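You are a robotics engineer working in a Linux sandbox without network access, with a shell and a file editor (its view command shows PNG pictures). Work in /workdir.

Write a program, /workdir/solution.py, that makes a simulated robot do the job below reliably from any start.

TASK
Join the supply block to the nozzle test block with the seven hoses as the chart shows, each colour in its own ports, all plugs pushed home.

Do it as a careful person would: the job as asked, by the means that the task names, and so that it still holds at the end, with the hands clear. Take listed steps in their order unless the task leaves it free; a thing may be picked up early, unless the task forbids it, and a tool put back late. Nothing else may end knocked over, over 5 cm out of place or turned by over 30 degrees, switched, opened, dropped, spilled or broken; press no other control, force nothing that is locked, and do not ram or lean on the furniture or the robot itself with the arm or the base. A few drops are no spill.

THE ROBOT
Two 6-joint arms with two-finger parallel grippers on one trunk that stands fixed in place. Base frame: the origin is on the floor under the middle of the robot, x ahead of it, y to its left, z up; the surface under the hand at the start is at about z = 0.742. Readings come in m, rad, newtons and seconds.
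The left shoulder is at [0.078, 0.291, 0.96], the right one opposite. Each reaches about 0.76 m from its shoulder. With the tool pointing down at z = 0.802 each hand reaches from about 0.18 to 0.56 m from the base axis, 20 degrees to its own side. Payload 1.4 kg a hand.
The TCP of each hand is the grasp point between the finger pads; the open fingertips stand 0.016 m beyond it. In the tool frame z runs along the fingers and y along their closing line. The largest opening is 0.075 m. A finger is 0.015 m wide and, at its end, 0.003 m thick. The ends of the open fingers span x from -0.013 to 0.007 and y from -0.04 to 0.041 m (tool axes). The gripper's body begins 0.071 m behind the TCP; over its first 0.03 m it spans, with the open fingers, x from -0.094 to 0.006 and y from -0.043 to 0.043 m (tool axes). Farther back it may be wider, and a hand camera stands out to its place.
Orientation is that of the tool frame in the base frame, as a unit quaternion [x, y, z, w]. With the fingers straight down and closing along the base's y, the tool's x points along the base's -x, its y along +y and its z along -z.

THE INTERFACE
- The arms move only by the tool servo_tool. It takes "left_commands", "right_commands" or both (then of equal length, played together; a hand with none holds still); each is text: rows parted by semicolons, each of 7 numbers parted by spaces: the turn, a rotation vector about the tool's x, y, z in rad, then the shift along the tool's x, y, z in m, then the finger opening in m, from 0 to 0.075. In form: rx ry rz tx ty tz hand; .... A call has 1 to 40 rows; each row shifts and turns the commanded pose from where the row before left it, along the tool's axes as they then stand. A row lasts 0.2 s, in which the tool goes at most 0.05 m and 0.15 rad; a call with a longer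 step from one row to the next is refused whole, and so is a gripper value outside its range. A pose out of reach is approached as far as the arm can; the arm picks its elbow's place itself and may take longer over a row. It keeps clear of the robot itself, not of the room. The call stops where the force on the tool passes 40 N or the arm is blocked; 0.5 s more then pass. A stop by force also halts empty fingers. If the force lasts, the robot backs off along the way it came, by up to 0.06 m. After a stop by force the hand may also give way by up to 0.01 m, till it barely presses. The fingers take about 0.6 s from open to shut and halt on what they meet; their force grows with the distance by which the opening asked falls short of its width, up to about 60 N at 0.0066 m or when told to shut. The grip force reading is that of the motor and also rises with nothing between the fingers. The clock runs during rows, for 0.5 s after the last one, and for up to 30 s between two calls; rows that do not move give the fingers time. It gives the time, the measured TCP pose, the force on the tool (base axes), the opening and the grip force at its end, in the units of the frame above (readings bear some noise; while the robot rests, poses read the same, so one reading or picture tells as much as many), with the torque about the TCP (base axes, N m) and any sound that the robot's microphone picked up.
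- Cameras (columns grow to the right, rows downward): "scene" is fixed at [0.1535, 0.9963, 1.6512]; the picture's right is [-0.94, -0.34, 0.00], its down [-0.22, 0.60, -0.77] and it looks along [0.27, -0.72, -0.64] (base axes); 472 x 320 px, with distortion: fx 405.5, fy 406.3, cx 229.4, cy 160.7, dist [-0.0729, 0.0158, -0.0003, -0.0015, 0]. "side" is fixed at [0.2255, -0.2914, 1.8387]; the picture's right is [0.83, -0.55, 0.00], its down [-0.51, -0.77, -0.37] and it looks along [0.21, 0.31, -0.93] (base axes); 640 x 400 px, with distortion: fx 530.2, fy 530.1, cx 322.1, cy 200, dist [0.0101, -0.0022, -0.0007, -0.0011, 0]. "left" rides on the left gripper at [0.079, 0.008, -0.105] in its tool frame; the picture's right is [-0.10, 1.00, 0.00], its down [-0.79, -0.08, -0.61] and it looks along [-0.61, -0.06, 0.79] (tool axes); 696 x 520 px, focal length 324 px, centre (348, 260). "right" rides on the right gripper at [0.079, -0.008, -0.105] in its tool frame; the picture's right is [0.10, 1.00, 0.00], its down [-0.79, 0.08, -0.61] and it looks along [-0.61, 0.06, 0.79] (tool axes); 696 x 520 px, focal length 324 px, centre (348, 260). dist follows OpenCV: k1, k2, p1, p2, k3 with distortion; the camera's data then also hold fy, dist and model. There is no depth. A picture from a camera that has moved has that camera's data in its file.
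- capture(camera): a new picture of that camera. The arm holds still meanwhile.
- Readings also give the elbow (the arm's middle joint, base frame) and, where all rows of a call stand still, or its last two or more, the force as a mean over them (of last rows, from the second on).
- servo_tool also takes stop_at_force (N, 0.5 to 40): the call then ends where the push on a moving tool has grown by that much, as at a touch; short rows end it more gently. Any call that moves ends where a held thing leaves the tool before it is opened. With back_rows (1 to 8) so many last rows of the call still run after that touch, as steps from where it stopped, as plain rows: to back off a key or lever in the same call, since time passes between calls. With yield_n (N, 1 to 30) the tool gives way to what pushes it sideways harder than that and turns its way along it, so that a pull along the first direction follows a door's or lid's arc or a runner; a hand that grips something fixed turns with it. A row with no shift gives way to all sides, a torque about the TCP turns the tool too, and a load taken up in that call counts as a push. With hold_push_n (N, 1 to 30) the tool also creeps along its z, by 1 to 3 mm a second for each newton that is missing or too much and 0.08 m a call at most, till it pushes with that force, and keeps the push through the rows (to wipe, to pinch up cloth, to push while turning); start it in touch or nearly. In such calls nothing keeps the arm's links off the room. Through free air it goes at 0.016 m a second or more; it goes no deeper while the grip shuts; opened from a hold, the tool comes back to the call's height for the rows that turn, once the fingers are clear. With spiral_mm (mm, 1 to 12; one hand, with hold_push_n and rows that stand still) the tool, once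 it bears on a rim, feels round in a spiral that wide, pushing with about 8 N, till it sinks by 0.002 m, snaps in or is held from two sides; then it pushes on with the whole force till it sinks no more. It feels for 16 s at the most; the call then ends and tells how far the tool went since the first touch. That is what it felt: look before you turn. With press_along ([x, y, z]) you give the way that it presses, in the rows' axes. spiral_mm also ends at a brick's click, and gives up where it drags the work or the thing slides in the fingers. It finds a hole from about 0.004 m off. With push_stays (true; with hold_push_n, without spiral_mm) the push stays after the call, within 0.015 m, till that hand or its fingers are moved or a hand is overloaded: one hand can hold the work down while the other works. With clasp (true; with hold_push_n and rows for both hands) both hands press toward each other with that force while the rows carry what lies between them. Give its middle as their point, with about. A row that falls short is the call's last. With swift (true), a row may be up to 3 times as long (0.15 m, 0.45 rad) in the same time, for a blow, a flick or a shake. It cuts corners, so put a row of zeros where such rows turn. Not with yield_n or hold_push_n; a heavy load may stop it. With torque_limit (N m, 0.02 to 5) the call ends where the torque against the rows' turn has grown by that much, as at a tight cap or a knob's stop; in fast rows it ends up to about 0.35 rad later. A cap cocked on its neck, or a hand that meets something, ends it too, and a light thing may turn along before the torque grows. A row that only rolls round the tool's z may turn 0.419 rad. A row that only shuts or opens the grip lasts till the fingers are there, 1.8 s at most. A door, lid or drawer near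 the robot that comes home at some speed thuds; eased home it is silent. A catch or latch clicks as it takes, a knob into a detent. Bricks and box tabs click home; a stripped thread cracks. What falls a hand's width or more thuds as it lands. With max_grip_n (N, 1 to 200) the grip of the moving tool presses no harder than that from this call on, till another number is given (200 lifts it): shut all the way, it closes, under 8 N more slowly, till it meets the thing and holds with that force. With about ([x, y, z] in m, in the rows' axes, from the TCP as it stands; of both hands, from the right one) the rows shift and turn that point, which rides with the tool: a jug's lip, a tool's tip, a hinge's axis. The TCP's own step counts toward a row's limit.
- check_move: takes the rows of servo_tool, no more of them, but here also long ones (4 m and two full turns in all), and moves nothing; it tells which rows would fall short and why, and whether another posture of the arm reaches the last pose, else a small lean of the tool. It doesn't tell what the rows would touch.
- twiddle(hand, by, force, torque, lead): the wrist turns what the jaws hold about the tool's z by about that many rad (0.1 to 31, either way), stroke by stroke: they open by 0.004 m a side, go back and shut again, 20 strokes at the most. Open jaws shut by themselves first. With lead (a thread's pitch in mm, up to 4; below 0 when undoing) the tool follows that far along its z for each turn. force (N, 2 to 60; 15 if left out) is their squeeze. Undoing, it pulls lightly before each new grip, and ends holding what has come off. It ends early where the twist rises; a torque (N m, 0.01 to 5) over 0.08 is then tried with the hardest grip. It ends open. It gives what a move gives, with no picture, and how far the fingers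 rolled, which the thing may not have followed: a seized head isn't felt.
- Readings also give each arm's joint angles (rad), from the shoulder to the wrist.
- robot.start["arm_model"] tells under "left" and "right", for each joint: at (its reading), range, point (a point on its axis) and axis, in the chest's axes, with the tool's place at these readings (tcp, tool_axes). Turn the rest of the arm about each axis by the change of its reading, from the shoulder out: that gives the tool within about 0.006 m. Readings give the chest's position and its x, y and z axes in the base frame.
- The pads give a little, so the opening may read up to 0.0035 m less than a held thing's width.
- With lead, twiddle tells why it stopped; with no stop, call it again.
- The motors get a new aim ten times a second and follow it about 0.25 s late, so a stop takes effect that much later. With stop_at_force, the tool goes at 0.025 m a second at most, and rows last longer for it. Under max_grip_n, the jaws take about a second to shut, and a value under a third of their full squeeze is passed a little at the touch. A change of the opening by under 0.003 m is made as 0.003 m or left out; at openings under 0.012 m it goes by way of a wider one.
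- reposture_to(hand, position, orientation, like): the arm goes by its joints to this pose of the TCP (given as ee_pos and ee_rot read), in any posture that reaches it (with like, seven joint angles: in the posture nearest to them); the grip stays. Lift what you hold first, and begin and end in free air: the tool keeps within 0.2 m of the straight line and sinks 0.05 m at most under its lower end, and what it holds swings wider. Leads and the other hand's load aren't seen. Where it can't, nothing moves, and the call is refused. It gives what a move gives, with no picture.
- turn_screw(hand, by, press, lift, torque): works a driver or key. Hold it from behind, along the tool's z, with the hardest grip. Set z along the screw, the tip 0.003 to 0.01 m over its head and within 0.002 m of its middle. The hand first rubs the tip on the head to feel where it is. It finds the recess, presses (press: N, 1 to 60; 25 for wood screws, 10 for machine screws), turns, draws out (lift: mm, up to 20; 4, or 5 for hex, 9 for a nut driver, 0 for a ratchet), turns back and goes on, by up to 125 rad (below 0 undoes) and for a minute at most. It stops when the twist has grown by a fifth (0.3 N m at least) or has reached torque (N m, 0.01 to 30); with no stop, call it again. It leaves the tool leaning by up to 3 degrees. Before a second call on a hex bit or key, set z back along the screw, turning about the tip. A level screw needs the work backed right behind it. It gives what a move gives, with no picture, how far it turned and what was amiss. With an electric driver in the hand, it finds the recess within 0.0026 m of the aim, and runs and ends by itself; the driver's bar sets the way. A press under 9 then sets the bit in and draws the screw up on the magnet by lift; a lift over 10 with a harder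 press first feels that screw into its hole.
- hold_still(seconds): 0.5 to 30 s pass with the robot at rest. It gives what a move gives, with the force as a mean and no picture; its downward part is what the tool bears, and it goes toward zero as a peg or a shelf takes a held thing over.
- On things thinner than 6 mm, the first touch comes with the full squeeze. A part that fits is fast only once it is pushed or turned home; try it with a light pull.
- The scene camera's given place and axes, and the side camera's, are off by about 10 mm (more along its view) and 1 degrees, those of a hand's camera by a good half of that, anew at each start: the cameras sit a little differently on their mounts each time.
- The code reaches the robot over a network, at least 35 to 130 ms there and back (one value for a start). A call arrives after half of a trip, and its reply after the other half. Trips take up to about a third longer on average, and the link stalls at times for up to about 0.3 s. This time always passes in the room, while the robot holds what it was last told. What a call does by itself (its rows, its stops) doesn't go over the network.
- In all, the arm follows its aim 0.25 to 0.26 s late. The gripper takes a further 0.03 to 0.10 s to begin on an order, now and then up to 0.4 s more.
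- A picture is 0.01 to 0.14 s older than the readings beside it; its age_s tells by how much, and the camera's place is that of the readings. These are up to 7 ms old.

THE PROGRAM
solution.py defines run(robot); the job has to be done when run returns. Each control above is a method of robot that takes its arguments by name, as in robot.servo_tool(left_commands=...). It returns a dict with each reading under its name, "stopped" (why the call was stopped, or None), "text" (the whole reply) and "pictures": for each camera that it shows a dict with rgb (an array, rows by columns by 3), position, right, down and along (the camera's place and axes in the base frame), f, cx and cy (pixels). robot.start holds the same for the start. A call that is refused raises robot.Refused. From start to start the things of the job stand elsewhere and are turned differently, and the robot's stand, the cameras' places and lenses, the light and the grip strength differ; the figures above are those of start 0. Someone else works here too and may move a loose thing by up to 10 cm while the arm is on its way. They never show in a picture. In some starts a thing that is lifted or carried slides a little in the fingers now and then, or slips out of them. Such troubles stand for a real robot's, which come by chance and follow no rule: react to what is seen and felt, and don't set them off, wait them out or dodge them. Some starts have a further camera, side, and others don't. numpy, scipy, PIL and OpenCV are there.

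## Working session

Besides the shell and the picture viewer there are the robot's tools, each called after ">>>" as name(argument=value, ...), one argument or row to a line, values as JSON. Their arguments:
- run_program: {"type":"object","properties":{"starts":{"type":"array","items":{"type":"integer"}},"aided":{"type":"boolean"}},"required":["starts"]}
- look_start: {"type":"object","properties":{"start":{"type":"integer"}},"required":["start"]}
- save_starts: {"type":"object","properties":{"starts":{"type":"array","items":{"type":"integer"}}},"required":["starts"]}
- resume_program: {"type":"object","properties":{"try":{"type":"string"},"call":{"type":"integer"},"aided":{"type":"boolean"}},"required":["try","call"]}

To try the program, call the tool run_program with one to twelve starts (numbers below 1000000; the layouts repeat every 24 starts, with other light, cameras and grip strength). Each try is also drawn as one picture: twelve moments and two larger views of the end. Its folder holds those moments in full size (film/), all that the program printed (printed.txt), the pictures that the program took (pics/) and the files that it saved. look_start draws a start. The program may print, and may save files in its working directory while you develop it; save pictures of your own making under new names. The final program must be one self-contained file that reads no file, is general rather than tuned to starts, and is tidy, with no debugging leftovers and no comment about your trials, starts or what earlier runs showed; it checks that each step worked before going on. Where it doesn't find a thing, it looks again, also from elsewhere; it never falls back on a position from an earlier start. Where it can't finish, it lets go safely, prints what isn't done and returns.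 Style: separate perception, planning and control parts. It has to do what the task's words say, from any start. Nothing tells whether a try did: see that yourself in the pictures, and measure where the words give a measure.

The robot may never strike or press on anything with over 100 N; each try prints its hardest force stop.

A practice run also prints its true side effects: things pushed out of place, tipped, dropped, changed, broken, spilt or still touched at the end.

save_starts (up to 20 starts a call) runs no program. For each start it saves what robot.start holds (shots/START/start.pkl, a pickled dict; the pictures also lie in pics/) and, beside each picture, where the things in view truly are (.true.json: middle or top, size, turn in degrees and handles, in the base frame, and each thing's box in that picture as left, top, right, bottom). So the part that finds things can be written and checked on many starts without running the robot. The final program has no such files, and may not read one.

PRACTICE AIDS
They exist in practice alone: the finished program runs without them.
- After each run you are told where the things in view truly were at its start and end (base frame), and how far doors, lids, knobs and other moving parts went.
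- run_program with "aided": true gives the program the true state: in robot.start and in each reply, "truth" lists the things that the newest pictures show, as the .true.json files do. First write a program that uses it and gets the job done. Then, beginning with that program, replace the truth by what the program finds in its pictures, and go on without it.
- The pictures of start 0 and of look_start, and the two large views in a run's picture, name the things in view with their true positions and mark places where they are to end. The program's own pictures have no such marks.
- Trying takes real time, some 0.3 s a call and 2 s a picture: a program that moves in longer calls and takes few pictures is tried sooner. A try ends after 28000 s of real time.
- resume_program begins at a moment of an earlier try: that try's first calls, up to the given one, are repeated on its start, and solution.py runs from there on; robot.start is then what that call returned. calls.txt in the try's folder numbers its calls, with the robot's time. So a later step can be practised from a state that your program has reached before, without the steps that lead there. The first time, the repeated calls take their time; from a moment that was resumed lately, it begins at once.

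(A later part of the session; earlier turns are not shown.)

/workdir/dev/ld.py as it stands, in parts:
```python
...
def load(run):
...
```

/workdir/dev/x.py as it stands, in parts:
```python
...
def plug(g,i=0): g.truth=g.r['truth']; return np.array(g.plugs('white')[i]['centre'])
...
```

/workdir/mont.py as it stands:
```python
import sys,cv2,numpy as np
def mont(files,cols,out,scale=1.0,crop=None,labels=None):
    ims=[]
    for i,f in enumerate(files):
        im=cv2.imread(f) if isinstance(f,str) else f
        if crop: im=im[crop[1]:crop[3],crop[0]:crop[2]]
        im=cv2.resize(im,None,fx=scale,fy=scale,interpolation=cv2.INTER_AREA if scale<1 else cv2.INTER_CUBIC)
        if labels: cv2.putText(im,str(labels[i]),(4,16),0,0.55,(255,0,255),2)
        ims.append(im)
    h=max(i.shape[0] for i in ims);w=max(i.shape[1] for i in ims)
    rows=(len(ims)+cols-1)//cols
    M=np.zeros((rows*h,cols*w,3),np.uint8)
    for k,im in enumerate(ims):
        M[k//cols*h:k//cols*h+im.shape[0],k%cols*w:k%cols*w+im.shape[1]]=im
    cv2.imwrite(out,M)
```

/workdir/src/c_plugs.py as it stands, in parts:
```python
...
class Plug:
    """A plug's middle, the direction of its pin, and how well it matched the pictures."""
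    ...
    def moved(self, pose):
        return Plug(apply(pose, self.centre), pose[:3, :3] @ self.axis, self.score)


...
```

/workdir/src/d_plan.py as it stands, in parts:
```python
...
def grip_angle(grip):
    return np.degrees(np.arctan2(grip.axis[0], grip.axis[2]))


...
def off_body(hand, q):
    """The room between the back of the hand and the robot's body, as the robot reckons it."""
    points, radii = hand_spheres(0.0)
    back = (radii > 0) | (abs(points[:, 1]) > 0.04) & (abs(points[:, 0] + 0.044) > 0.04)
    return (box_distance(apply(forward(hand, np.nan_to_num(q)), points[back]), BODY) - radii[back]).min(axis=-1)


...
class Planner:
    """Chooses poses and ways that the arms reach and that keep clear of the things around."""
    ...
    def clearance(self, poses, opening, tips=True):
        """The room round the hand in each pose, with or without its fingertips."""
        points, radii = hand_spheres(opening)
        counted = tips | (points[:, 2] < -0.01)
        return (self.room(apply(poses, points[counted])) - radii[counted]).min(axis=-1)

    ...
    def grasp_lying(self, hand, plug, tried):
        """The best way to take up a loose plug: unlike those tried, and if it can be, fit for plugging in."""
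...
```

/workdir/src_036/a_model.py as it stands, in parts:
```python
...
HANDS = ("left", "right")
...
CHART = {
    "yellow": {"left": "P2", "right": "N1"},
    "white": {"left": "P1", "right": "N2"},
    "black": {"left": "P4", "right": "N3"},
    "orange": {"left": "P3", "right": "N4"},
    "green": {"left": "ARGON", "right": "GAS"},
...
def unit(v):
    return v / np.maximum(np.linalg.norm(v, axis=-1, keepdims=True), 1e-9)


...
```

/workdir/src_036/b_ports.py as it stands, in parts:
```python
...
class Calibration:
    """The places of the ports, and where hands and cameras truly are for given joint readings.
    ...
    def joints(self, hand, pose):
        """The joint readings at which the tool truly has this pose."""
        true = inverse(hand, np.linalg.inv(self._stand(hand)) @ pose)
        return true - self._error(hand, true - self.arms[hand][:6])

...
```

```bash
cd /workdir && cat src/e_control.py | cut -c1-140; grep -v '# dev$' src/f_job.py | cut -c1-130 | head -260
```

```text
# ======================================================================================
# Control
# ======================================================================================

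class Arms:
    """Both arms, commanded in joint angles."""

    ROW_SHIFT, ROW_TURN, CALL_ROWS = 0.048, 0.145, 40
    SHAKE = np.array([2.4, -2.0, 1.6, -1.3, 1.0, 0.0])

    def __init__(self, robot):
        self.robot = robot
        self.reply = robot.start
        self.aim = {hand: self.joints(hand) for hand in HANDS}
        self.opening = {hand: WIDE_OPEN for hand in HANDS}
        self.snaps = 0  # how many were heard

    def _listen(self, reply):
        self.snaps += "snap" in str(reply.get("heard"))
        return reply

    @property
    def time(self):
        return self.reply["t"]

    def joints(self, hand):
        """The joint readings, averaged with those that the tool's pose reading implies."""
        read = np.delete(self.reply[hand + "_joint angles"], 2)
        axes = Rotation.from_quat(self.reply[hand + "_ee_rot"]).as_matrix()
        implied = inverse(hand, frame(axes, self.reply[hand + "_ee_pos"]))
        return 0.7 * implied + 0.3 * read if abs(implied - read).max() < 0.02 else read

    def width(self, hand):
        return self.reply[hand + "_grip_width"]

    @staticmethod
    def _steps(hand, path):
        poses = forward(hand, path)
        steps = np.linalg.inv(poses[:-1]) @ poses[1:]
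        return np.hstack([Rotation.from_matrix(steps[:, :3, :3]).as_rotvec(), steps[:, :3, 3]])

    def _rows(self, hand, path):
        return ";".join(" ".join(f"{value:.6f}" for value in (*step, self.opening[hand]))
                        for step in self._steps(hand, path))

    def rows_needed(self, hand, path):
        """For each step of a joint path, the share of a longest row that it takes."""
        steps = self._steps(hand, path)
        return np.maximum(np.linalg.norm(steps[:, :3], axis=1) / self.ROW_TURN,
                          np.linalg.norm(steps[:, 3:], axis=1) / self.ROW_SHIFT)

    def play(self, paths):
        """Runs equally long joint paths, a row for each point. Tells whether they ran to the end."""
        paths = {hand: np.vstack([self.aim[hand], path]) for hand, path in paths.items()}
        if not all(np.isfinite(path).all() for path in paths.values()):
            raise Setback("a pose is out of reach")
        while True:
            need = np.max([self.rows_needed(hand, path) for hand, path in paths.items()], axis=0)
            long = np.flatnonzero(need > 1.0)
            if not long.size:
                break
            paths = {hand: np.insert(path, long + 1, (path[long] + path[long + 1]) / 2, axis=0)
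                     for hand, path in paths.items()}
        for first in range(0, len(need), self.CALL_ROWS):
            parts = {hand: path[first:first + self.CALL_ROWS + 1] for hand, path in paths.items()}
            commands = {hand + "_commands": self._rows(hand, part) for hand, part in parts.items()}
            try:
                self.reply = self._listen(self.robot.servo_tool(**commands))
            except self.robot.Refused as refusal:
                raise Setback(f"a move was refused ({refusal})") from refusal
            # A stop leaves the arms commanded to where they are; a row out of reach, somewhere in that row.
            short = re.search(r"row (\d+)", str([text for key, text in self.reply.items() if "out of reach" in key]))
            for hand, part in parts.items():
                ends = np.linspace(*part[int(short[1]) - 1:][:2], 21) if short else part[-1:]
                end = ends[np.linalg.norm(ends - self.joints(hand), axis=1).argmin()]
                self.aim[hand] = self.joints(hand) if self.reply["stopped"] else end
            if self.reply["stopped"] or (short and first + int(short[1]) < len(need)):
                return False
        return True

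    def must_play(self, paths):
        if not self.play(paths):
            raise Setback("the arm was stopped on its way")

    def glide(self, paths, pace, settle=()):
        """Follows joint paths with a gentle start and end, at that share of the top speed.

        The hands to settle then sway about their goals ever less, which frees the joints of friction.
        """
        effort = np.max([self.rows_needed(hand, path) for hand, path in paths.items()], axis=0)
        marks = np.append(0, np.cumsum(effort + 1e-6))
        share = np.linspace(0, 1, int(np.ceil(marks[-1] / pace)) + 1)[1:]
        wanted = marks[-1] * (share - 0.08 * np.sin(2 * np.pi * share))
        rows = {hand: np.column_stack([np.interp(wanted, marks, angles) for angles in path.T])
                for hand, path in paths.items()}
        if settle:
            rows = {hand: np.vstack([path, path[-1] + (hand in settle) * np.outer(self.SHAKE, STICTION)])
                    for hand, path in rows.items()}
        self.must_play(rows)

    def trust_readings(self, hand):
        """Takes the settled hand's readings for what it is commanded."""
        self.aim[hand] = self.joints(hand)

    def grip(self, hand, opening):
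        self.opening[hand] = opening
        self.play({hand: [self.aim[hand]]})

    def wait(self, seconds):
        self.reply = self._listen(self.robot.hold_still(seconds=seconds))

    def capture(self, hand):
        reply = self._listen(self.robot.capture(camera=hand))
        return np.asarray(reply["pictures"][hand]["rgb"], dtype=np.uint8)


class Job:
    """The steps of the job, each checked before the next."""

    REST = {hand: frame(attitude(0.0, 10.0), [0.32, 0.38 * SIDE[hand], 1.0]) for hand in HANDS}
    # Heading, tilt, distance, and how far beyond the middle of the ports to look.
    SURVEY = [(-80, 48, 0.26, 0.02), (-45, 38, 0.40, 0.0), (0, 35, 0.22, 0.0), (-30, 25, 0.2, 0.06),
              (-60, 10, 0.2, -0.02), (-10, -20, 0.22, -0.03), (10, 0, 0.27, -0.05)]
    PATIENCE = 3000.0  # s, after which no more hose is begun
    STROKE = [10, 14, 18, 22, 26, 29, 31, 33, 28, 23, 18, 13, 8, 4]  # N, row by row
    # Where to look for hoses, from the middle of the ports, with heading and tilt.
    SEARCH = [(-0.08, 0.24, -70, 10), (-0.11, 0.2, 0, -10), (0.12, 0.22, -50, 15), (0.0, 0.0, -60, 5),
              (-0.11, 0.33, 0, -10), (-0.16, 0.03, -30, -5)]

    def __init__(self, robot):
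        self.arms = Arms(robot)
        self.calibration = self.planner = None
        self.grips = {}  # for each hand that holds a plug, that plug in the tool frame
        self.spoilt = set()  # the hands that have to take their plug anew
        self.seated = {}  # for each port index, the colour of the plug that is home in it
        self.doubted = set()  # the seated plugs, as hand and colour, that were not seen home
        self.tried = {colour: [] for colour in CHART}  # the grasps tried on each hose
        self.order = list(CHART)

    # ---- looking and moving ----

    def look(self, hand):
        picture = self.calibration.picture(hand, self.arms.capture(hand), self.arms.joints(hand), self.arms.width(hand))
        return picture

    def pose(self, hand):
        return self.calibration.tool(hand, self.arms.joints(hand))

    def held_plug(self, hand):
        return self.grips[hand].moved(self.pose(hand))

    def travel(self, poses, settle=(), pace=0.6):
        goals = {hand: self.calibration.joints(hand, pose) for hand, pose in poses.items()}
        if min(joint_room(goal) for goal in goals.values()) < -0.02:
            raise Setback("a pose is out of reach")
        self.arms.glide(self.planner.ways(self.arms.aim, goals, self.arms.opening), pace, settle)
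        if not all(self.holds_plug(hand) for hand in self.grips):
            raise Setback("a plug slipped from the fingers")

    def straight(self, hand, pose, steps):
        """Joint angles for a short way to the pose, ahead of it by the joints' friction."""
        start, goal = self.arms.aim[hand], self.calibration.joints(hand, pose)
        lead = STICTION * np.tanh((goal - start) / STICTION)
        return np.linspace(start, goal, steps + 1)[1:] + lead

    def holds_plug(self, hand):
        return self.arms.opening[hand] == 0 and 0.0105 < self.arms.width(hand) < 0.0148

    def draw_back(self, hand, offset):
        """Moves the hand straight into free air, and lets it settle there."""
        start = self.arms.aim[hand]
        path = inverse(hand, shifted(forward(hand, start), np.linspace(0, offset, 6)))
        path = np.clip(path[joint_room(path) > -0.4], JOINT_LOW + 0.02, JOINT_HIGH - 0.02)
        self.arms.glide({hand: np.vstack([start, start, path])}, 0.3, [hand])
        self.arms.trust_readings(hand)

    # ---- the survey ----

    def sweep_to(self, poses):
        """Moves high over the table toward these poses; a picture from short of them is as good."""
        with suppress(Setback):
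            self.arms.glide({hand: np.linspace(self.arms.aim[hand], inverse(hand, pose), 25)
                             for hand, pose in poses.items()}, 0.7)
        self.arms.wait(0.5)

    def first_sight(self, hand):
        """Looks across the table till a whole row of ports is in the picture."""
        places = [(x, y) for x in (0.42, 0.54, 0.3) for y in (0.0, -0.1, 0.1, -0.2, 0.2)]
        if self.calibration:
            places.insert(0, self.calibration.rows[HANDS.index(hand), :2])
        for place in places:
            self.sweep_to({hand: view_pose(hand, np.append(place, BLOCK_TOP), -80, 20, 0.33)})
            q = self.arms.joints(hand)
            picture = Picture(hand, self.arms.capture(hand), q, forward(hand, q) @ CAMERA_MOUNT[hand], None, [])
            row, side = find_row(picture)
            if side:
                self.calibration = self.calibration or Calibration(row, side)
                self.calibration.add(picture, 7 * HANDS.index(side) + np.arange(7), picture.project(row))
                return picture
        raise Setback("the ports were not found")

    def survey(self):
        """Finds the ports and calibrates each arm by views of them from many sides."""
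        self.sweep_to(self.REST)
        for hand in HANDS:
            pictures, calibration = [self.first_sight(hand)], self.calibration
            for heading, tilt, distance, beyond in self.SURVEY:
                calibration.solve()
                target = calibration.ports.mean(axis=0) + [beyond, 0.02 * SIDE[hand], 0.0]
                self.sweep_to({hand: view_pose(hand, target, heading, tilt, distance)})
                pictures.append(self.look(hand))
                index, uv = sight_ports(pictures[-1], calibration.ports, 30)
                if len(index) >= 4:
                    calibration.add(pictures[-1], index, uv)
            calibration.fingertips[hand] = find_fingertips(pictures)
            calibration.solve()
            for picture in pictures:
                picture.camera = calibration.camera(hand, picture.joints)
            calibration.grey[hand] = find_grey(pictures, calibration.ports)
            self.sweep_to({hand: self.REST[hand]})
        self.planner = Planner(self.calibration, self.seated)

    # ---- taking up a hose ----

    def look_from(self, poses):
        """Pictures from these poses, with the fingers wide open and an idle hand at rest."""
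        self.arms.opening.update(left=WIDE_OPEN, right=WIDE_OPEN)
        self.travel({**self.REST, **poses})
        self.arms.wait(0.5)
        return [self.look(hand) for hand in poses]

    def choose_order(self):
        """Puts first a hose that lies between the blocks: it can't wait till others arch over it."""
        bench, floor = self.planner.bench, self.planner.floor()
        picture, = self.look_from({"left": self.planner.overlook("left", bench[:3, 3] + TABLE_Z * UP, -70, 0, 0.31)})
        floor = floor[abs(apply(np.linalg.inv(bench), floor)[:, 1]) < 0.08]
        self.order.sort(key=lambda colour: not lying_plugs(picture, colour, floor))

    def sightings(self, colour):
        """Looks the table and the blocks over; for each view, the loose plugs of that colour."""
        first = "left" if CHART[colour]["left"].startswith("P") else "right"
        views = list(product((first, OTHER[first]), self.SEARCH))
        views.insert(1 if self.tried[colour] else len(self.SEARCH), (None, None))
        for hand, view in views:
            if hand:
                x, y, heading, tilt = view
                target = apply(self.planner.bench, [x, SIDE[hand] * y, TABLE_Z])
                pictures = self.look_from({hand: self.planner.overlook(hand, target, heading, tilt, 0.31)})
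                plugs = lying_plugs(pictures[0], colour, self.planner.floor())
            else:
                target = apply(self.planner.bench, [-0.04, 0.0, BLOCK_TOP])
                pictures = self.look_from({hand: self.planner.overlook(hand, target, -70, 28, 0.34) for hand in HANDS})
                plugs = fallen_plugs(pictures, colour)
            yield plugs

    def find_hose(self, colour):
        """The best grasp on a plug of that colour; the longer the search, the poorer it may be."""
        best = None
        for number, plugs in enumerate(self.sightings(colour)):
            for hand, plug in product(HANDS, plugs):
                grasp = self.planner.grasp_lying(hand, plug, self.tried[colour])
                if not best or grasp.cost < best.cost:
                    best = grasp
            if best and best.cost < 2.0 + number:
                return best
        raise Setback("the hose was not found within reach")

    def pick_up(self, colour):
        grasp = self.find_hose(colour)
        hand = grasp.hand
        self.tried[colour].append(grasp)
        self.arms.opening[hand] = 0.044
        self.travel({**self.REST, hand: shifted(grasp.pose, 0.055 * grasp.back)}, [hand])
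        self.arms.trust_readings(hand)
        picture = self.look(hand)
        sure = UP if abs(grasp.plug.axis[2]) < 0.5 else grasp.back
        axes = np.vstack([square_to(sure), sure]).T
        plugs = plugs_near(picture, colour, Belief(grasp.plug, [0.008, 0.008, 0.002], [0.3, 0.3, 0.06], axes))
        if not plugs or plugs[0].score < 0.42 or not is_painted(picture, colour, plugs[0]):
            raise Setback("the plug is no longer where it was seen")
        grasp = self.tried[colour][-1] = self.planner.grasp_lying(hand, plugs[0], self.tried[colour][:-1])
        self.arms.opening[hand] = grasp.opening
        self.travel({hand: shifted(grasp.pose, 0.024 * grasp.back)}, [hand])
        self.arms.must_play({hand: self.straight(hand, grasp.sunk, 7)})
        grip = grasp.plug.moved(np.linalg.inv(self.pose(hand)))
        self.arms.grip(hand, 0.0)
        self.note_grip(hand, colour, grip)
        self.arms.must_play({hand: self.straight(hand, shifted(grasp.pose, 0.05 * grasp.back), 4)})
        self.travel({hand: self.planner.hoist(hand, grasp.plug)}, pace=0.5)

    def note_grip(self, hand, colour, grip):
        """Checks by their opening and by eye that the shut fingers hold the plug, and notes how."""
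        picture, pose = self.look(hand), self.pose(hand)
        grip = Plug(grip.centre * [1, 0, 1], unit(grip.axis * [1, 0, 1]))
        belief = Belief(grip.moved(pose), [0.003, 0.001, 0.003], 0.02, pose[:3, :3])
        plug = max(plugs_near(picture, colour, belief) + [fit_plug([picture], colour, belief.plug, belief)],
                   key=lambda plug: plug.score)
        if not self.holds_plug(hand) or self.arms.width(hand) < 0.0116 or plug.score < 0.18:
            raise Setback("the fingers did not close on the plug")
        self.grips[hand] = Plug(apply(np.linalg.inv(pose), plug.centre), grip.axis)
        self.spoilt.discard(hand)

    # ---- passing the hose between the hands ----

    def offer(self, hand):
        """The pose in which a hand offers its hose to the other, and how the free plug then hangs."""
        pose = self.planner.presentation(hand, self.grips[hand])
        return pose, Plug(dangle(pose, self.grips[hand]), -UP)

    def leave_hanging(self, hand):
        """Lets go of a plug just where it will hang from the other hand."""
        offer, plug = self.offer(OTHER[hand])
        pose = self.planner.grasp_hanging(hand, plug, offer, grip_angle(self.grips[hand]))
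        self.travel({OTHER[hand]: offer, hand: pose}, pace=0.5)
        del self.grips[hand]
        self.arms.grip(hand, WIDE_OPEN)
        self.draw_back(hand, -0.06 * facing(pose))

    def find_hanging(self, hand, colour):
        """Finds the plug that hangs from the other hand, in two views that agree."""
        offer, expected = self.offer(OTHER[hand])
        self.arms.opening[hand] = WIDE_OPEN
        pictures = []
        for heading, lean in ((-35, 0.3), (-85, 0.4), (-20, 0.8)):
            view = self.planner.overlook(hand, expected.centre, heading, 60, 0.25)
            self.travel({OTHER[hand]: offer, hand: view}, pace=0.45)
            self.arms.wait(2.0)
            pictures = [self.look(hand), pictures[0] if pictures else self.look(OTHER[hand])]
            belief = Belief(expected, 0.04, lean)
            plug = locate_plug(pictures, colour, belief, 0.004)
            if plug.score > 0.3:
                if pictures[1].shows(plug.centre):
                    return plug
                expected = Plug(plug.centre, unit(plug.axis - UP))
        raise Setback("the hanging plug was not found")

    def take_hanging(self, hand, colour):
        """Takes the plug that hangs from the other hand, or takes it anew."""
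        if hand in self.grips:
            self.leave_hanging(hand)
        plug = self.find_hanging(hand, colour)
        # A hose that hangs straight passes nearer to the gripper's body than one that arches away.
        angle = GRIP_ANGLE + (0 if self.held_plug(OTHER[hand]).axis[2] < -0.2 else 3)
        for step in range(6):
            self.travel({hand: self.planner.grasp_hanging(hand, plug, self.pose(OTHER[hand]), angle)}, [hand], 0.5)
            self.arms.trust_readings(hand)
            picture, pose = self.look(hand), self.pose(hand)
            plugs = plugs_near(picture, colour, Belief(plug, 0.012, [0.03, 0.1, 0.03], pose[:3, :3]))
            if not plugs or plugs[0].score < 0.3:
                raise Setback("the hanging plug was lost from sight")
            plug = plugs[0]
            grip = plug.moved(np.linalg.inv(pose))
            ahead = np.cross(plug.axis, pose[:3, 1])
            offset = plug.centre - apply(pose, GRIP_POINT)
            short = offset @ ahead
            if short < 0.002 and np.linalg.norm(offset) < 0.01:
                self.arms.must_play({hand: self.straight(hand, shifted(pose, offset), 2)})
                self.arms.grip(hand, 0.0)
                if self.arms.width(hand) < 0.02:
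                    self.note_grip(hand, colour, Plug(GRIP_POINT, grip.axis))
                    return
                # The roots of the fingers have met the hose.
                self.arms.grip(hand, WIDE_OPEN)
                angle += 4
            elif short > (0.002 if step else 0.006):
                # A plug that keeps ahead of the fingers is pushed by the gripper's body on its hose.
                angle += min(1 + 400 * short, 5 + 150 * short)
                plug.centre -= max(short - 0.008, 0) * ahead
        raise Setback("the hanging plug kept moving away")

    def well_held(self, hand):
        """Whether the hand can plug in without taking its plug anew."""
        grip = self.grips.get(hand)
        return (grip is not None and hand not in self.spoilt and -7 < grip_angle(grip) - GRIP_ANGLE < 11
                and (grip.centre - GRIP_POINT) @ grip.axis > -0.0045)
```

```bash
cd /workdir && grep -v '# dev$' src/f_job.py | cut -c1-130 | sed -n 261,520p
```

```text
    # ---- plugging in ----

    def past_own_plug(self, picture):
        """The picture, with the plug in its own hand marked as blocking the view."""
        if picture.hand in self.grips:
            picture.hide(apply(np.linalg.inv(self.calibration.mount(picture.hand)), self.grips[picture.hand].corners))
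        return picture

    def measure(self, hand, colour, port, spread):
        """Finds the held plug in both cameras' pictures, relative to the ports."""
        pictures = [self.look(hand), self.past_own_plug(self.look(OTHER[hand]))]
        for picture in pictures:
            anchor(picture, self.calibration.ports, self.seated, port)
        pose = pictures[0].camera @ np.linalg.inv(self.calibration.mount(hand))
        fingers = [pictures[1].local(apply(pose, solid)) for solid in gripper_solids(self.arms.width(hand))[:2]]
        pictures[1].hide(min(fingers, key=lambda corners: np.linalg.norm(corners[0])))
        held = self.grips[hand].moved(pose)
        belief = Belief(held, [spread, 0.001, spread], [0.05, 0.015, 0.05], pose[:3, :3])
        plug = locate_plug(pictures, colour, belief, 0.0007)
        loosely = Belief(held, [0.004, 0.001, 0.004], [0.3, 0.015, 0.3], pose[:3, :3])
        slid = locate_plug(pictures, colour, loosely, 0.0007)
        if slid.score > plug.score + 0.04:
            plug = slid
        grip = plug.moved(np.linalg.inv(pose))
        if plug.score < 0.15:
            raise Setback("the held plug was not seen")
        self.grips[hand] = grip
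        return plug

    def pressing(self, hand, q, forces):
        """Joint angles to command so that the plug, resting at q, presses down with these forces."""
        return q - np.outer(forces, levers(hand, q, self.grips[hand].tip) / STIFFNESS)

    def take_places(self, hand, colour):
        """Brings the plug over its port, and the other hand to where it can watch."""
        other, port = OTHER[hand], self.calibration.port(hand, colour)
        heading = self.planner.plugging_heading(hand, self.grips[hand], port)
        pose = upright_pose(self.grips[hand], heading, port + HOVER * UP)
        blank = self.calibration.picture(other, np.zeros((*PICTURE_SIZE[::-1], 3)),
                                         self.arms.joints(other), self.arms.width(other))
        watch = self.planner.watch_pose(other, port, pose, other in self.grips, self.past_own_plug(blank))
        self.travel({hand: run_up(pose), other: watch}, pace=0.5)
        self.travel({hand: shifted(pose, 0.004 * UP)}, [hand], 0.3)
        self.arms.trust_readings(hand)
        return heading

    def plug_in(self, hand, colour):
        """Sets the pin down till it is seen in the hole, and pushes till it snaps."""
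        port, heading = self.calibration.port(hand, colour), self.take_places(hand, colour)
        aimed = self.measure(hand, colour, port, 0.003).moved(np.linalg.inv(self.pose(hand)))
        nudge, snaps = np.zeros(3), self.arms.snaps
        # What to try after a vain push: with the pin in the hole other leans, else other places.
        leans, shifts = [0, 0, 4, -4], [0, 0.0022, -0.0022, 0.0044, -0.0044, 0.0066]
        for attempt in range(14):
            if not (self.well_held(hand) and leans and shifts):
                break
            axis = turn(1, np.radians(leans[0])) @ aimed.axis
            shift = shifts[0] * turn(2, np.radians(heading))[:, 0]
            pose = upright_pose(Plug(aimed.tip - TIP_REACH * axis, axis), heading, port + nudge + shift)
            self.travel({hand: shifted(pose, HOVER * UP)}, [hand], 0.3)
            descent = self.straight(hand, shifted(pose, -0.002 * UP), 4)
            resting = descent[-1]
            self.arms.must_play({hand: np.vstack([descent, self.pressing(hand, resting, [2, 4, 6])])})
            plug = self.measure(hand, colour, port, 0.0015)
            miss, depth = (port + shift - plug.tip) * [1, 1, 0], port[2] - plug.tip[2]
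            slack = np.interp(depth, [0.0004, 0.0013], [0.0011, 0.003 + abs(shifts[0])]) + 0.00015 * attempt
            if np.linalg.norm(miss) < slack:
                self.arms.play({hand: self.pressing(hand, resting, self.STROKE)})
                (leans if depth > 0.0011 else shifts).pop(0)
                # With the pin in the hole, the barrel's place tells how the plug leans.
                plug.axis, miss = unit(plug.axis + miss / (2 * TIP_REACH)), miss / 2
            if self.arms.snaps > snaps:
                self.seated[port_index(hand, colour)] = colour
                self.let_go(hand, pose)
                return
            self.arms.must_play({hand: np.vstack([resting, self.calibration.joints(hand, shifted(pose, HOVER * UP))])})
            nudge += np.clip((0.6 if attempt else 0.8) * miss, -0.006, 0.006)
            axis = unit(0.3 * aimed.axis + 0.7 * plug.axis @ pose[:3, :3])
            aimed = Plug(aimed.tip - TIP_REACH * axis, axis)
        self.spoilt.add(hand)
        raise Setback("the plug did not snap in")

    def let_go(self, hand, pose):
        """Opens the fingers round a seated plug and draws them back."""
        self.arms.play({hand: [self.calibration.joints(hand, shifted(pose, -0.009 * UP))]})
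        del self.grips[hand]
        self.arms.grip(hand, 0.03)
        self.draw_back(hand, 0.025 * UP - 0.035 * facing(pose))

    def unplug(self, hand, colour):
        """Pulls a seated plug out again, to get at the other end of its hose."""
        index, port = port_index(hand, colour), self.calibration.port(hand, colour)
        grip, plug = GOOD_GRIP, seated_plug(port)
        others = Planner(self.calibration, {k: c for k, c in self.seated.items() if k != index})
        pose = upright_pose(grip, others.plugging_heading(hand, grip, port), plug.tip)
        self.arms.opening[hand] = 0.03
        self.travel({hand: shifted(pose, 0.015 * UP - 0.03 * facing(pose))}, [hand])
        self.arms.trust_readings(hand)
        found = find_seated(self.look(hand), colour, port, 0.004)
        if found.score > 0.3:
            pose = shifted(pose, found.centre - plug.centre)
        self.arms.must_play({hand: self.straight(hand, pose, 6)})
        self.arms.grip(hand, 0.0)
        if self.arms.width(hand) > 0.004:
            self.note_grip(hand, colour, grip)
        del self.seated[index]
        self.doubted.discard((hand, colour))
        if hand not in self.grips:
            raise Setback("the port is empty")
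        self.draw_back(hand, 0.07 * UP)
        if OTHER[hand] in self.open_ends(colour) and OTHER[hand] not in self.grips:
            self.travel({hand: self.planner.hoist(hand, plug)}, pace=0.4)

    # ---- the whole job ----

    def open_ends(self, colour):
        return [hand for hand in HANDS if port_index(hand, colour) not in self.seated]

    def connect(self, colour):
        """Does whatever that hose still needs."""
        for hand in HANDS:
            if (hand, colour) in self.doubted:
                self.unplug(hand, colour)
        ends = self.open_ends(colour)
        if not ends:
            return
        if len(ends) == 1 and not self.well_held(ends[0]):
            hand = ends[0]
            self.travel({hand: shifted(self.pose(hand), 0.01 * UP) if hand in self.grips else self.REST[hand]})
            self.unplug(OTHER[hand], colour)
        if not self.grips:
            self.pick_up(colour)
        for _ in range(4):
            lacking = [hand for hand in self.open_ends(colour) if not self.well_held(hand)]
            if lacking:
                self.take_hanging(min(lacking, key=self.grips.__contains__), colour)
        for hand in self.open_ends(colour):
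            self.plug_in(hand, colour)

    def recover(self):
        """After a setback: lets go of all but a firmly held plug, and brings the hands into free air."""
        for hand in HANDS:
            if not self.holds_plug(hand):
                self.grips.pop(hand, None)
            with suppress(Setback):
                if hand not in self.grips and not self.arms.opening[hand]:
                    self.arms.grip(hand, 0.03)
                low = forward(hand, self.arms.joints(hand))[2, 3] < 0.95
                self.draw_back(hand, low * np.array([0.0, 0.01 * SIDE[hand], 0.03]))

    def put_down(self, colour):
        """Lays a held hose beside the blocks; with one end plugged in, lays the other by its port."""
        if len(self.grips) == 2:
            self.leave_hanging(OTHER[self.tried[colour][-1].hand])
        for hand in list(self.grips):
            if len(self.open_ends(colour)) == 2:
                plug = self.planner.resting_place(hand)
                self.travel({**self.REST, hand: self.planner.hoist(hand, plug)}, pace=0.4)
                self.travel({hand: frame(attitude(0.0, 10.0), plug.centre - 0.14 * plug.axis + 0.22 * UP)}, pace=0.3)
                self.travel({hand: frame(attitude(0.0, 0.0), plug.centre + 0.03 * UP)}, pace=0.3)
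            else:
                beside = self.calibration.port(hand, colour) + [0.0, 0.025 * SIDE[hand], 0.03]
                self.travel({hand: frame(attitude(-87.0 * SIDE[hand], GRIP_ANGLE), beside)}, pace=0.3)
            del self.grips[hand]
            self.arms.grip(hand, 0.04)
            self.draw_back(hand, np.array([0.0, 0.03 * SIDE[hand], 0.06]))

    def persist(self, tries, step, *arguments):
        """Tries a step till it works, and recovers after each setback. Tells whether it worked."""
        for _ in range(tries):
            try:
                step(*arguments)
                return True
            except Setback as setback:
                print(f"Setback: {setback}.")
                self.recover()
        return False

    def attend(self, colour):
        """Connects a hose; one that resists is laid down and taken up afresh."""
        for _ in range(2):
            if self.arms.time < self.PATIENCE and not self.persist(4, self.connect, colour):
                self.persist(2, self.put_down, colour)
                self.grips.clear()
                self.recover()

    def inspect(self):
        """Looks at each block from two sides, and notes the plugs that are not seen home."""
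        middles = {hand: self.calibration.ports[7 * HANDS.index(hand) + 3] + 0.02 * UP for hand in HANDS}
        views = [self.look_from({hand: self.planner.overlook(hand, middles[hand], heading, 48, 0.22) for hand in HANDS})
                 for heading in (-100, -70)]
        self.doubted = set()
        for hand, pictures in zip(HANDS, zip(*views)):
            ports = {colour: self.calibration.port(hand, colour)
                     for colour in CHART if hand not in self.open_ends(colour)}
            if ports:
                self.doubted.update(product([hand], plugs_amiss(pictures, ports)))

    def undone(self):
        """The hose ends, as hand and colour, that are not known to be home."""
        return sorted(self.doubted | {(hand, colour) for colour in CHART for hand in self.open_ends(colour)})

    def work(self):
        if not self.persist(3, self.survey):
            return
        self.persist(2, self.choose_order)
        for _ in range(3):
            for colour in self.order:
                self.attend(colour)
            if self.persist(2, self.inspect) and not self.undone():
                break
        self.persist(3, self.travel, self.REST)


def run(robot):
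    job = Job(robot)
    job.work()
    for hand, colour in job.undone():
        print(f"Not done: the {colour} hose is not known to be home in port {CHART[colour][hand]}.")
    if not job.undone():
        print("All seven hoses are connected.")
```

```bash
cd /workdir && cat dev/r5.py | head -50; cat dev/g2.py | head -50; cat runs/037_start1202/printed.txt | head -20; grep -n -i "stop" runs/037_start1202/calls.txt | cut -c1-250 | head; grep -n -i "stop" runs/037_start1210/calls.txt | cut -c1-250 | head
```

```text
from ld import *
run,n,hand='036_start122',72,'right'
L=pickle.load(open('/workdir/runs/%s/log.pkl'%run,'rb')); EV=pickle.load(open('/workdir/runs/%s/ev.pkl'%run,'rb'))
st=[e for e in L if e['kind']=='snap' and e['n']==n][0]['state']
cal=Calibration.__new__(Calibration); cal.__dict__.update(st['cal']); P=Planner(cal,{})
e=[e for e in L if e['kind']=='capture' and e['n']==n][0]; print('camera',e['camera'][:3,3],'off_body',off_body(hand,e['q']),'clear',P.clearance(cal.tool(hand,e['q']),.028,False))
for ev in EV:
    if ev['n']<=n and ev['kind'] in('lying','close'):
        for h in HANDS:
            plug=Plug(**ev['plug']); g=P.grasp_lying(h,plug,[]); print(ev['n'],plug.centre.round(3),h,'%.2f'%g.cost,'angle %.0f'%grip_angle(plug.moved(np.linalg.inv(g.pose))),'body %.3f'%off_body(h,cal.joints(h,g.pose)),apply(g.pose,[.08,0,-.104]).round(3))
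from ld import *
note=lambda*a:0
C=pickle.load(open('cal025.pkl','rb'))
for d in sorted(glob.glob('/workdir/runs/02[6-9]*')+glob.glob('/workdir/runs/03*')):
    try: sn=[e for e in pickle.load(open(d+'/log.pkl','rb')) if e['kind']=='snap']
    except Exception: continue
    if sn: C[int(d.split('start')[1])%24+24]=sn[0]['state']['cal']
pickle.dump(C,open('cal025.pkl','wb'))
for s in sorted(C):
    cal=Calibration.__new__(Calibration); cal.__dict__.update(C[s]); pl=Planner(cal,{})
    T=json.load(open('/workdir/shots/%d/pics/000_left.true.json'%(s%24))); T=T if isinstance(T,list) else T['things']
    o=[]
    for c in('yellow','white','black','orange','blue'):
        ends=np.array([t for t in T if t['name']==c+' hose'][0]['corners'][:2]); r=[]
        for t in T:
            if t['name']==c+' hose plug':
                p=np.array(t['centre']); e=ends[np.linalg.norm(ends-p,axis=1).argmin()]
                for h in HANDS:
                    g=pl.grasp_lying(h,Plug(p,unit((p-e)*[1,1,0])),[]); r.append((g.cost,grip_angle(g.plug.moved(np.linalg.inv(g.pose)))))
        o.append('%s %.1f/%.0f'%(c[:3],*min(r)))
    print(s,*o)
Setback: the fingers did not close on the plug.
Setback: the arm was stopped on its way.
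Setback: the arm was stopped on its way.
All seven hoses are connected.
```

```bash
cd /workdir && ls runs/037_start1202 | head -20; head -c 1500 runs/037_start1202/calls.txt; ls dev | tr '\n' ' '
```

```text
calls.txt
film
film.png
pics
printed.txt
solution.py
1 3.2 s servo_tool
2 4.3 s hold_still
3 8.0 s servo_tool
4 9.1 s hold_still
5 9.2 s capture
6 11.4 s servo_tool
7 12.5 s hold_still
8 12.5 s capture
9 14.6 s servo_tool
10 15.7 s hold_still
11 15.7 s capture
12 18.2 s servo_tool
13 19.2 s hold_still
14 19.3 s capture
15 21.4 s servo_tool
16 22.4 s hold_still
17 22.4 s capture
18 24.6 s servo_tool
19 25.6 s hold_still
20 25.7 s capture
21 28.6 s servo_tool
22 29.6 s hold_still
23 29.7 s capture
24 31.7 s servo_tool
25 32.7 s hold_still
26 32.8 s capture
27 37.3 s servo_tool
28 38.3 s hold_still
29 42.1 s servo_tool
30 43.2 s hold_still
31 43.2 s capture
32 45.3 s servo_tool
33 46.4 s hold_still
34 46.5 s capture
35 48.7 s servo_tool
36 49.8 s hold_still
37 49.8 s capture
38 52.7 s servo_tool
39 53.8 s hold_still
40 53.9 s capture
41 56.2 s servo_tool
42 57.3 s hold_still
43 57.4 s capture
44 59.8 s servo_tool
45 60.8 s hold_still
46 60.9 s capture
47 64.0 s servo_tool
48 65.1 s hold_still
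49 65.1 s capture
50 67.3 s servo_tool
51 68.4 s hold_still
52 68.5 s capture
53 71.2 s servo_tool
54 72.2 s hold_still
55 76.3 s servo_tool
56 77.4 s hold_still
57 77.4 s capture
58 83.7 s servo_tool
59 84.8 s hold_still
60 84.8 s capture
61 89.1 s servo_tool
62 90.2 s hold_still
63 90.2 s capture
64 95.2 s servo_tool
65 96.3 s hold_still
66 96.3 s capture
67 101.3 s servo_tool
68 101.4 s capture
69 104.9 s servo_tool
70 106.8 s servo_tool
71 107.8 s servo_tool
72 107.9 s capture
73 110.0 s servo_tool
74 110.9 s servo_tool
75 113.3 s servo_t004_start10.npy 004_start10.pkl 004_start15.npy 004_start15.pkl base0.py bd.py cal025.pkl cm.py cm2.py cm3.py cmd.py cmdat.py cov.py d1.py d10.py d11.py d2.py d3.py d4.py d5.py d6.py d7.py d8.py d9.py drops.txt e1.py e10.py e11.py e12.py e2.py e3.py e4.py e5.py e6.py e7.py e8.py e9.py ev.py f1.py f2.py f3.py f4.py fa.py fin.py fv.py g2.py h1.py hg.py k1.py k2.py last.py lb.py ld.py lg.sh mock.py nc.py o1.py o2.py o3.py oor.py outl.py p1.py p2.py pb.py pc.py pm.py poses.pkl pq.py pr.py pt.py pv.py r1.py r2.py r3.py r4.py r5.py rd.py s1.py sm.py st.py t.py t0.py t1.py tt.py tz.py vw.py w1.py w2.py wrap.py x.py 
```

```bash
cd /workdir && export OMP_NUM_THREADS=1 && cat dev/ld.py | head -30; cat build.py | head -30; cp -r src src_037; cat > dev/g3.py <<'E'
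from ld import *
import sys
note=lambda*a:0
C=pickle.load(open('/workdir/dev/cal025.pkl','rb'))
for s in sorted(C):
    cal=Calibration.__new__(Calibration); cal.__dict__.update(C[s]); pl=Planner(cal,{})
    T=json.load(open('/workdir/shots/%d/pics/000_left.true.json'%(s%24))); T=T if isinstance(T,list) else T['things']
    for c in CHART:
        H=[t for t in T if t['name']==c+' hose']
        P=[t for t in T if t['name']==c+' hose plug']
        if not H or not P or min(t['centre'][0] for t in P)>0.28: continue
        ends=np.array(H[0]['corners'][:2]); o=[]
        for t in P:
            p=np.array(t['centre']); e=ends[np.linalg.norm(ends-p,axis=1).argmin()]; r=[]
            for h in HANDS:
                g=pl.grasp_lying(h,Plug(p,unit((p-e)*[1,1,0])),[]); r.append((g.cost,h[0],grip_angle(g.plug.moved(np.linalg.inv(g.pose))),off_body(h,cal.joints(h,g.pose)),pl.clearance(g.pose,.028,False)))
            o.append('(%.2f %.2f) %.1f %s a%.0f body %.3f cl %.3f'%(p[0],p[1],*min(r)))
        print(s%24,c[:3],' | '.join(o),flush=True)
E
cd dev && timeout 550 python3 g3.py | head -70
```

```text
import pickle,glob,cv2,numpy as np,json,os,sys
sys.path.insert(0,'/workdir')
np.set_printoptions(precision=4,suppress=True,linewidth=170)
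from mont import mont
for _f in sorted(glob.glob('/workdir/src/*.py')): exec(compile(open(_f).read(),_f,'exec'),globals())
def load(run):
    d='/workdir/runs/'+run
    L=pickle.load(open(d+'/log.pkl','rb'))
    caps=[e for e in L if e['kind']=='capture']
    fs=[f for f in sorted(glob.glob(d+'/pics/*.png'),key=lambda f:int(os.path.basename(f).split('_')[0])) if not os.path.basename(f).startswith('000')]
    fs=fs[len(fs)-len(caps):]
    for e,f in zip(caps,fs): e['file']=f
    cal=None
    for e in L:
        if e['kind']=='cal':
            cal=Calibration.__new__(Calibration); cal.__dict__.update(e['state'])
    return L,caps,cal
def rgb(e): return np.ascontiguousarray(cv2.imread(e['file'])[...,::-1])
def crop(p,x,label='',size=150,span=.032):
    c=p.local(x.centre); a=x.axis@p.camera[:3,:3]; n=unit(np.cross(a,c)); w=np.cross(n,a); w*=-np.sign((w@c)*(a@c))
    uv=pixels(c+OUTLINE@np.array([a,n,w])); m=pixels(c); r=span*FOCAL/c[2]; k=size/(2*r)
    M=np.array([[k,0,size/2-k*m[0]],[0,k,size/2-k*m[1]]])
    im=cv2.warpAffine(np.ascontiguousarray(p.rgb[...,::-1]),M,(size,size),flags=cv2.INTER_CUBIC)
    for u in (uv-m)*k+size/2: cv2.circle(im,tuple((u*8).astype(int).tolist()),5,(255,0,255),-1,cv2.LINE_AA,3)
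    cv2.putText(im,label,(2,12),0,.42,(0,255,255),1); return im
"""build.py 'extra code' [run label]  -> development solution.py"""
import sys,glob,pickle,base64
s=''.join(open(f).read() for f in sorted(glob.glob('/workdir/src/*.py')))+open('/workdir/dev/wrap.py').read()
s+='\nORDER=lambda j:j.order\n'+(sys.argv[1] if len(sys.argv)>1 else '')+'\n'
if len(sys.argv)>2:
    e=[e for e in pickle.load(open('/workdir/runs/%s/log.pkl'%sys.argv[2],'rb')) if e['kind']=='snap' and (e['label']==sys.argv[3] or str(e['n'])==sys.argv[3])][0]
    s+='CALL0=%d\nSNAP=%r\n'%(e['n'],base64.b64encode(pickle.dumps(e['state']))); print('resume at',e['n'])
open('/workdir/solution.py','w').write(s); compile(s,'solution.py','exec')
2 yel (0.20 0.10) 0.1 l a57 body 0.027 cl 0.007 | (0.50 0.12) 2.0 l a-75 body 0.201 cl 0.011
2 bla (0.21 -0.02) 2.0 l a60 body 0.027 cl -0.001 | (0.51 0.01) 3.1 l a-68 body 0.205 cl 0.006
2 ora (0.20 0.07) 0.1 l a57 body 0.030 cl 0.007 | (0.50 0.04) 0.5 r a57 body 0.178 cl 0.007
2 blu (0.20 -0.20) 3.4 r a82 body 0.013 cl -0.003 | (0.50 -0.16) 1.8 l a78 body 0.202 cl 0.008
6 yel (0.25 0.28) 0.1 l a57 body 0.088 cl 0.007 | (0.55 0.29) 2.0 l a-75 body 0.263 cl 0.004
6 bla (0.27 0.21) 0.1 l a57 body 0.102 cl 0.005 | (0.56 0.20) 10.4 l a-68 body 0.272 cl -0.008
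7 bla (0.24 0.06) 0.4 l a57 body 0.066 cl 0.006 | (0.53 0.03) 8.1 l a-75 body 0.244 cl 0.001
7 ora (0.25 0.16) 0.1 l a57 body 0.070 cl 0.007 | (0.54 0.09) 0.8 r a55 body 0.215 cl 0.002
10 yel (0.28 0.23) 0.1 l a57 body 0.098 cl 0.007 | (0.57 0.24) 2.0 l a-75 body 0.281 cl 0.008
10 whi (0.26 0.27) 0.1 l a57 body 0.079 cl 0.007 | (0.55 0.28) 2.4 l a-75 body 0.261 cl 0.010
10 bla (0.28 0.14) 0.5 l a59 body 0.097 cl 0.003 | (0.58 0.15) 10.6 l a-68 body 0.280 cl -0.008
10 ora (0.27 0.20) 0.1 l a57 body 0.092 cl 0.007 | (0.56 0.18) 3.1 l a-68 body 0.268 cl 0.012
10 blu (0.24 -0.17) 0.1 r a57 body 0.071 cl 0.007 | (0.53 -0.18) 2.0 r a-75 body 0.246 cl 0.014
11 whi (0.21 0.34) 0.1 l a57 body 0.039 cl 0.004 | (0.51 0.34) 2.4 l a-75 body 0.229 cl 0.006
11 bla (0.24 0.21) 0.1 l a57 body 0.062 cl 0.007 | (0.53 0.20) 21.8 l a-68 body 0.248 cl -0.020
11 ora (0.21 0.27) 0.1 l a57 body 0.040 cl 0.007 | (0.51 0.24) 2.7 l a-70 body 0.225 cl 0.004
11 blu (0.22 -0.11) 0.4 r a57 body 0.057 cl 0.007 | (0.52 -0.10) 8.4 l a55 body 0.183 cl -0.005
13 whi (0.26 0.23) 0.1 l a57 body 0.093 cl 0.007 | (0.56 0.23) 2.2 l a-75 body 0.266 cl 0.004
13 ora (0.27 0.15) 0.1 l a57 body 0.103 cl 0.007 | (0.57 0.15) 2.7 l a-70 body 0.276 cl 0.012
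17 whi (0.26 0.18) 0.1 l a57 body 0.087 cl 0.007 | (0.56 0.18) 2.5 l a-73 body 0.266 cl 0.007
17 bla (0.24 0.02) 2.5 r a-73 body 0.013 cl 0.007 | (0.54 0.03) 3.0 l a-75 body 0.248 cl 0.004
17 ora (0.28 0.09) 0.1 l a57 body 0.100 cl 0.007 | (0.57 0.09) 2.7 l a-70 body 0.276 cl 0.008
19 yel (0.26 0.23) 0.1 l a57 body 0.082 cl 0.007 | (0.56 0.23) 2.0 l a-75 body 0.260 cl 0.007
19 bla (0.26 0.13) 2.1 r a-75 body 0.023 cl 0.015 | (0.56 0.13) 2.7 l a-70 body 0.259 cl 0.005
22 yel (0.25 0.14) 0.1 l a57 body 0.079 cl 0.007 | (0.54 0.13) 1.9 r a63 body 0.223 cl 0.007
22 whi (0.25 0.18) 0.1 l a57 body 0.084 cl 0.007 | (0.55 0.18) 2.2 l a-75 body 0.258 cl 0.005
22 ora (0.24 0.10) 0.1 l a57 body 0.070 cl 0.007 | (0.54 0.10) 0.7 r a55 body 0.197 cl 0.004
23 yel (0.25 0.28) 0.1 l a57 body 0.074 cl 0.007 | (0.55 0.26) 2.0 l a-75 body 0.258 cl 0.013
23 ora (0.27 0.19) 0.1 l a57 body 0.094 cl 0.007 | (0.57 0.19) 3.0 l a-68 body 0.275 cl 0.009
```

```bash
cd /workdir && sed -n 66,175p runs/037_start1202/calls.txt | awk '{printf "%s:%s:%s ", $1,$2,substr($4,1,3)}' | fold -w 200; echo; ls runs/037_start1202/pics | sed -n 1,140p | grep png | tr '\n' ' ' | cut -c1-1200
```

```text
66:96.3:cap 67:101.3:ser 68:101.4:cap 69:104.9:ser 70:106.8:ser 71:107.8:ser 72:107.9:cap 73:110.0:ser 74:110.9:ser 75:113.3:ser 76:116.4:ser 77:117.4:hol 78:117.5:cap 79:121.8:ser 80:122.9:hol 81:122
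.9:cap 82:123.0:cap 83:133.6:ser 84:133.6:cap 85:136.9:ser 86:138.9:ser 87:139.9:ser 88:139.9:cap 89:141.7:ser 90:143.6:ser 91:144.6:ser 92:147.1:ser 93:150.6:ser 94:151.6:hol 95:151.7:cap 96:156.2:se
r 97:157.3:hol 98:157.3:cap 99:157.4:cap 100:169.0:ser 101:169.1:cap 102:172.4:ser 103:174.3:ser 104:175.3:ser 105:175.3:cap 106:176.9:ser 107:178.9:ser 108:180.9:ser 109:181.9:ser 110:183.8:ser 111:1
86.9:ser 112:187.9:hol 113:188.0:cap 114:192.7:ser 115:193.8:hol 116:193.8:cap 117:193.9:cap 118:200.6:ser 119:201.6:hol 120:201.7:cap 121:207.5:ser 122:208.5:hol 123:208.6:cap 124:213.6:ser 125:213.6
:cap 126:216.6:ser 127:218.6:ser 128:219.6:ser 129:219.6:cap 130:221.1:ser 131:224.9:ser 132:229.0:ser 133:231.5:hol 134:231.6:cap 135:231.7:cap 136:238.2:ser 137:238.2:cap 138:240.5:ser 139:240.5:cap
 140:241.7:ser 141:242.9:ser 142:242.9:cap 143:245.7:ser 144:246.8:ser 145:249.6:ser 146:254.1:ser 147:256.7:hol 148:256.7:cap 149:256.8:cap 150:262.7:ser 151:262.7:cap 152:263.9:ser 153:265.1:ser 154
:265.2:cap 155:270.1:ser 156:272.7:ser 157:272.8:cap 158:272.8:cap 159:276.1:ser 160:278.1:ser 161:278.1:cap 162:278.2:cap 163:281.1:ser 164:281.8:ser 165:282.8:ser 166:285.2:ser 167:290.2:ser 168:292
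.7:ser 169:292.8:cap 170:292.9:cap 171:296.5:ser 172:298.6:ser 173:298.6:cap 174:298.7:cap 175:302.8:ser 
000_left.png 000_right.png 000_scene.png 000_side.png 006_left.png 009_left.png 013_left.png 016_left.png 020_left.png 023_left.png 027_left.png 030_left.png 037_right.png 040_right.png 044_right.png 048_right.png 051_right.png 055_right.png 059_right.png 062_right.png 069_left.png 073_right.png 077_right.png 081_right.png 084_right.png 089_right.png 096_right.png 100_left.png 101_right.png 104_right.png 108_right.png 117_right.png 120_left.png 121_right.png 124_right.png 128_right.png 137_right.png 141_left.png 142_right.png 145_right.png 149_right.png 151_right.png 156_right.png 162_left.png 163_right.png 165_left.png 167_left.png 170_left.png 177_right.png 178_left.png 181_right.png 184_right.png 187_left.png 188_right.png 192_left.png 193_right.png 201_right.png 202_left.png 205_right.png 206_left.png 214_right.png 216_right.png 220_right.png 226_left.png 227_right.png 230_left.png 232_left.png 235_left.png 238_left.png 239_right.png 
```

```bash
cd /workdir && awk '{printf "%s", substr($4,1,1)} NR%100==0{print " " NR}' runs/037_start1210/calls.txt; echo; awk '{printf "%s", substr($4,1,1)} NR%100==0{print " " NR}' runs/037_start1202/calls.txt
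```

```text
shshcshcshcshcshcshcshcshcshshcshcshcshcshcshcshcshcshshcshcscssscssssshcshccscssscssshccscscsscssss 100
hccscscsscssccssccssssssccssccssssshcscssscssshccscsscssccssccssssssccssccssssshcscssscssshccscsscss 200
ccssccssssssccssccssssshcscssscssshccscsscssccssccsssccssssssccssccssssshcscssscssshccscscsscssccssc 300
cssssssccssccssssshcscssscssshccscscsscssccssccssssssccssccssssshcscssscssshccscscsscssccssccssssssc 400
cssccssssshccshccs
shshcshcshcshcshcshcshcshcshshcshcshcshcshcshcshcshcshshcshcshcshcscssscsssshcshccscssscssssshcshccs 100
cssscsssssshcshccshcshcscssscssshccscscsscsssshccscsscssccssccssssssccssccssssshcscssscssshccscscssc 200
ssccssccssssssccssccssssshcscssscssshccscscsscssccssccssssssccssccssssshcscssscssshccscscscsscssccss 300
ccssssssccssccssssshcshcscssscssshccscsscssccssccssssssccssccssssshcscssscssshccscsscssccssccssssssc 400
cssccssssshcscssscssshccscsscssccssccsssccssssssccssccssssshccshccs
```

```bash
cd /workdir && cmp solution.py runs/037_start1200/solution.py && echo "solution = tested file" && diff -rq src src_037; sed -n 60,72p runs/037_start1210/calls.txt | tr '\n' ';'; cat > solution.py <<'E'
def run(robot):
    s = robot.start
    print({k: v for k, v in s.items() if k in ("t", "stopped", "heard") or "force" in k or "width" in k or "ee_pos" in k})
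E
```

```text
solution = tested file
60 83.0 s capture;61 92.4 s servo_tool;62 92.4 s capture;63 95.8 s servo_tool;64 97.8 s servo_tool;65 98.8 s servo_tool;66 98.8 s capture;67 100.3 s servo_tool;68 101.7 s servo_tool;69 104.1 s servo_tool;70 106.1 s servo_tool;71 110.2 s servo_tool;72 111.3 s hold_still;
```

>>> resume_program(
  try="037_start1202",
  call=89,
)

```text
start 1202: the program ran to its end; ended at 142 s after 0 calls; force stops 0; side effects: none; picture: runs/038_start1202/film.png
truly, at the start (base frame, m): white hose middle [0.428, 0.101, 0.747]; white hose plug middle [0.281, 0.121, 0.747], turned -102.0 degrees; white hose plug middle [0.576, 0.101, 0.747], turned -86.0 degrees; yellow hose middle [0.347, 0.101, 0.751]; yellow hose plug middle [0.199, 0.103, 0.747], turned 89.0 degrees; yellow hose plug middle [0.496, 0.115, 0.748], turned 112.0 degrees; orange hose middle [0.349, 0.058, 0.744]; orange hose plug middle [0.202, 0.074, 0.747], turned 84.0 degrees; orange hose plug middle [0.496, 0.041, 0.747], turned 84.0 degrees; black hose middle [0.361, -0.007, 0.744]; black hose plug middle [0.213, -0.018, 0.747], turned 95.0 degrees; black hose plug middle [0.508, 0.005, 0.747], turned 94.0 degrees; blue hose middle [0.349, -0.175, 0.744]; blue hose plug middle [0.202, -0.195, 0.747], turned 101.0 degrees; blue hose plug middle [0.497, -0.163, 0.747], turned 95.0 degrees; red hose middle [0.375, -0.341, 0.744]
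truly, at the end (base frame, m): white hose middle [0.428, 0.101, 0.747]; white hose plug middle [0.281, 0.121, 0.747], turned -102.0 degrees; white hose plug middle [0.576, 0.101, 0.747], turned -86.0 degrees; yellow hose middle [0.347, 0.101, 0.751]; yellow hose plug middle [0.199, 0.103, 0.747], turned 89.0 degrees; yellow hose plug middle [0.496, 0.115, 0.748], turned 112.0 degrees; orange hose middle [0.349, 0.058, 0.744]; orange hose plug middle [0.202, 0.074, 0.747], turned 84.0 degrees; orange hose plug middle [0.496, 0.041, 0.747], turned 84.0 degrees; black hose middle [0.361, -0.007, 0.744]; black hose plug middle [0.213, -0.018, 0.747], turned 95.0 degrees; black hose plug middle [0.508, 0.005, 0.747], turned 94.0 degrees; blue hose middle [0.35, -0.174, 0.744]; blue hose plug middle [0.202, -0.19, 0.747], turned 98.0 degrees; blue hose plug middle [0.498, -0.167, 0.747], turned 91.0 degrees; red hose middle [0.375, -0.341, 0.744]
{'stopped': 'stopped in row 4 (right hand): the held thing left the tool; the commanded pose is now the measured one', 't': 141.7, 'left_ee_pos': [0.3148, 0.3824, 0.9992], 'left_wrist_force': [-0.9, -0.3, 0.3], 'left_grip_width': 0.0751, 'left_grasp_force': 0.1, 'right_ee_pos': [0.4963, -0.1659, 0.8041], 'right_wrist_force': [3.1, 0.4, -1.4], 'right_grip_width': 0.0, 'right_grasp_force': 41.8}
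```

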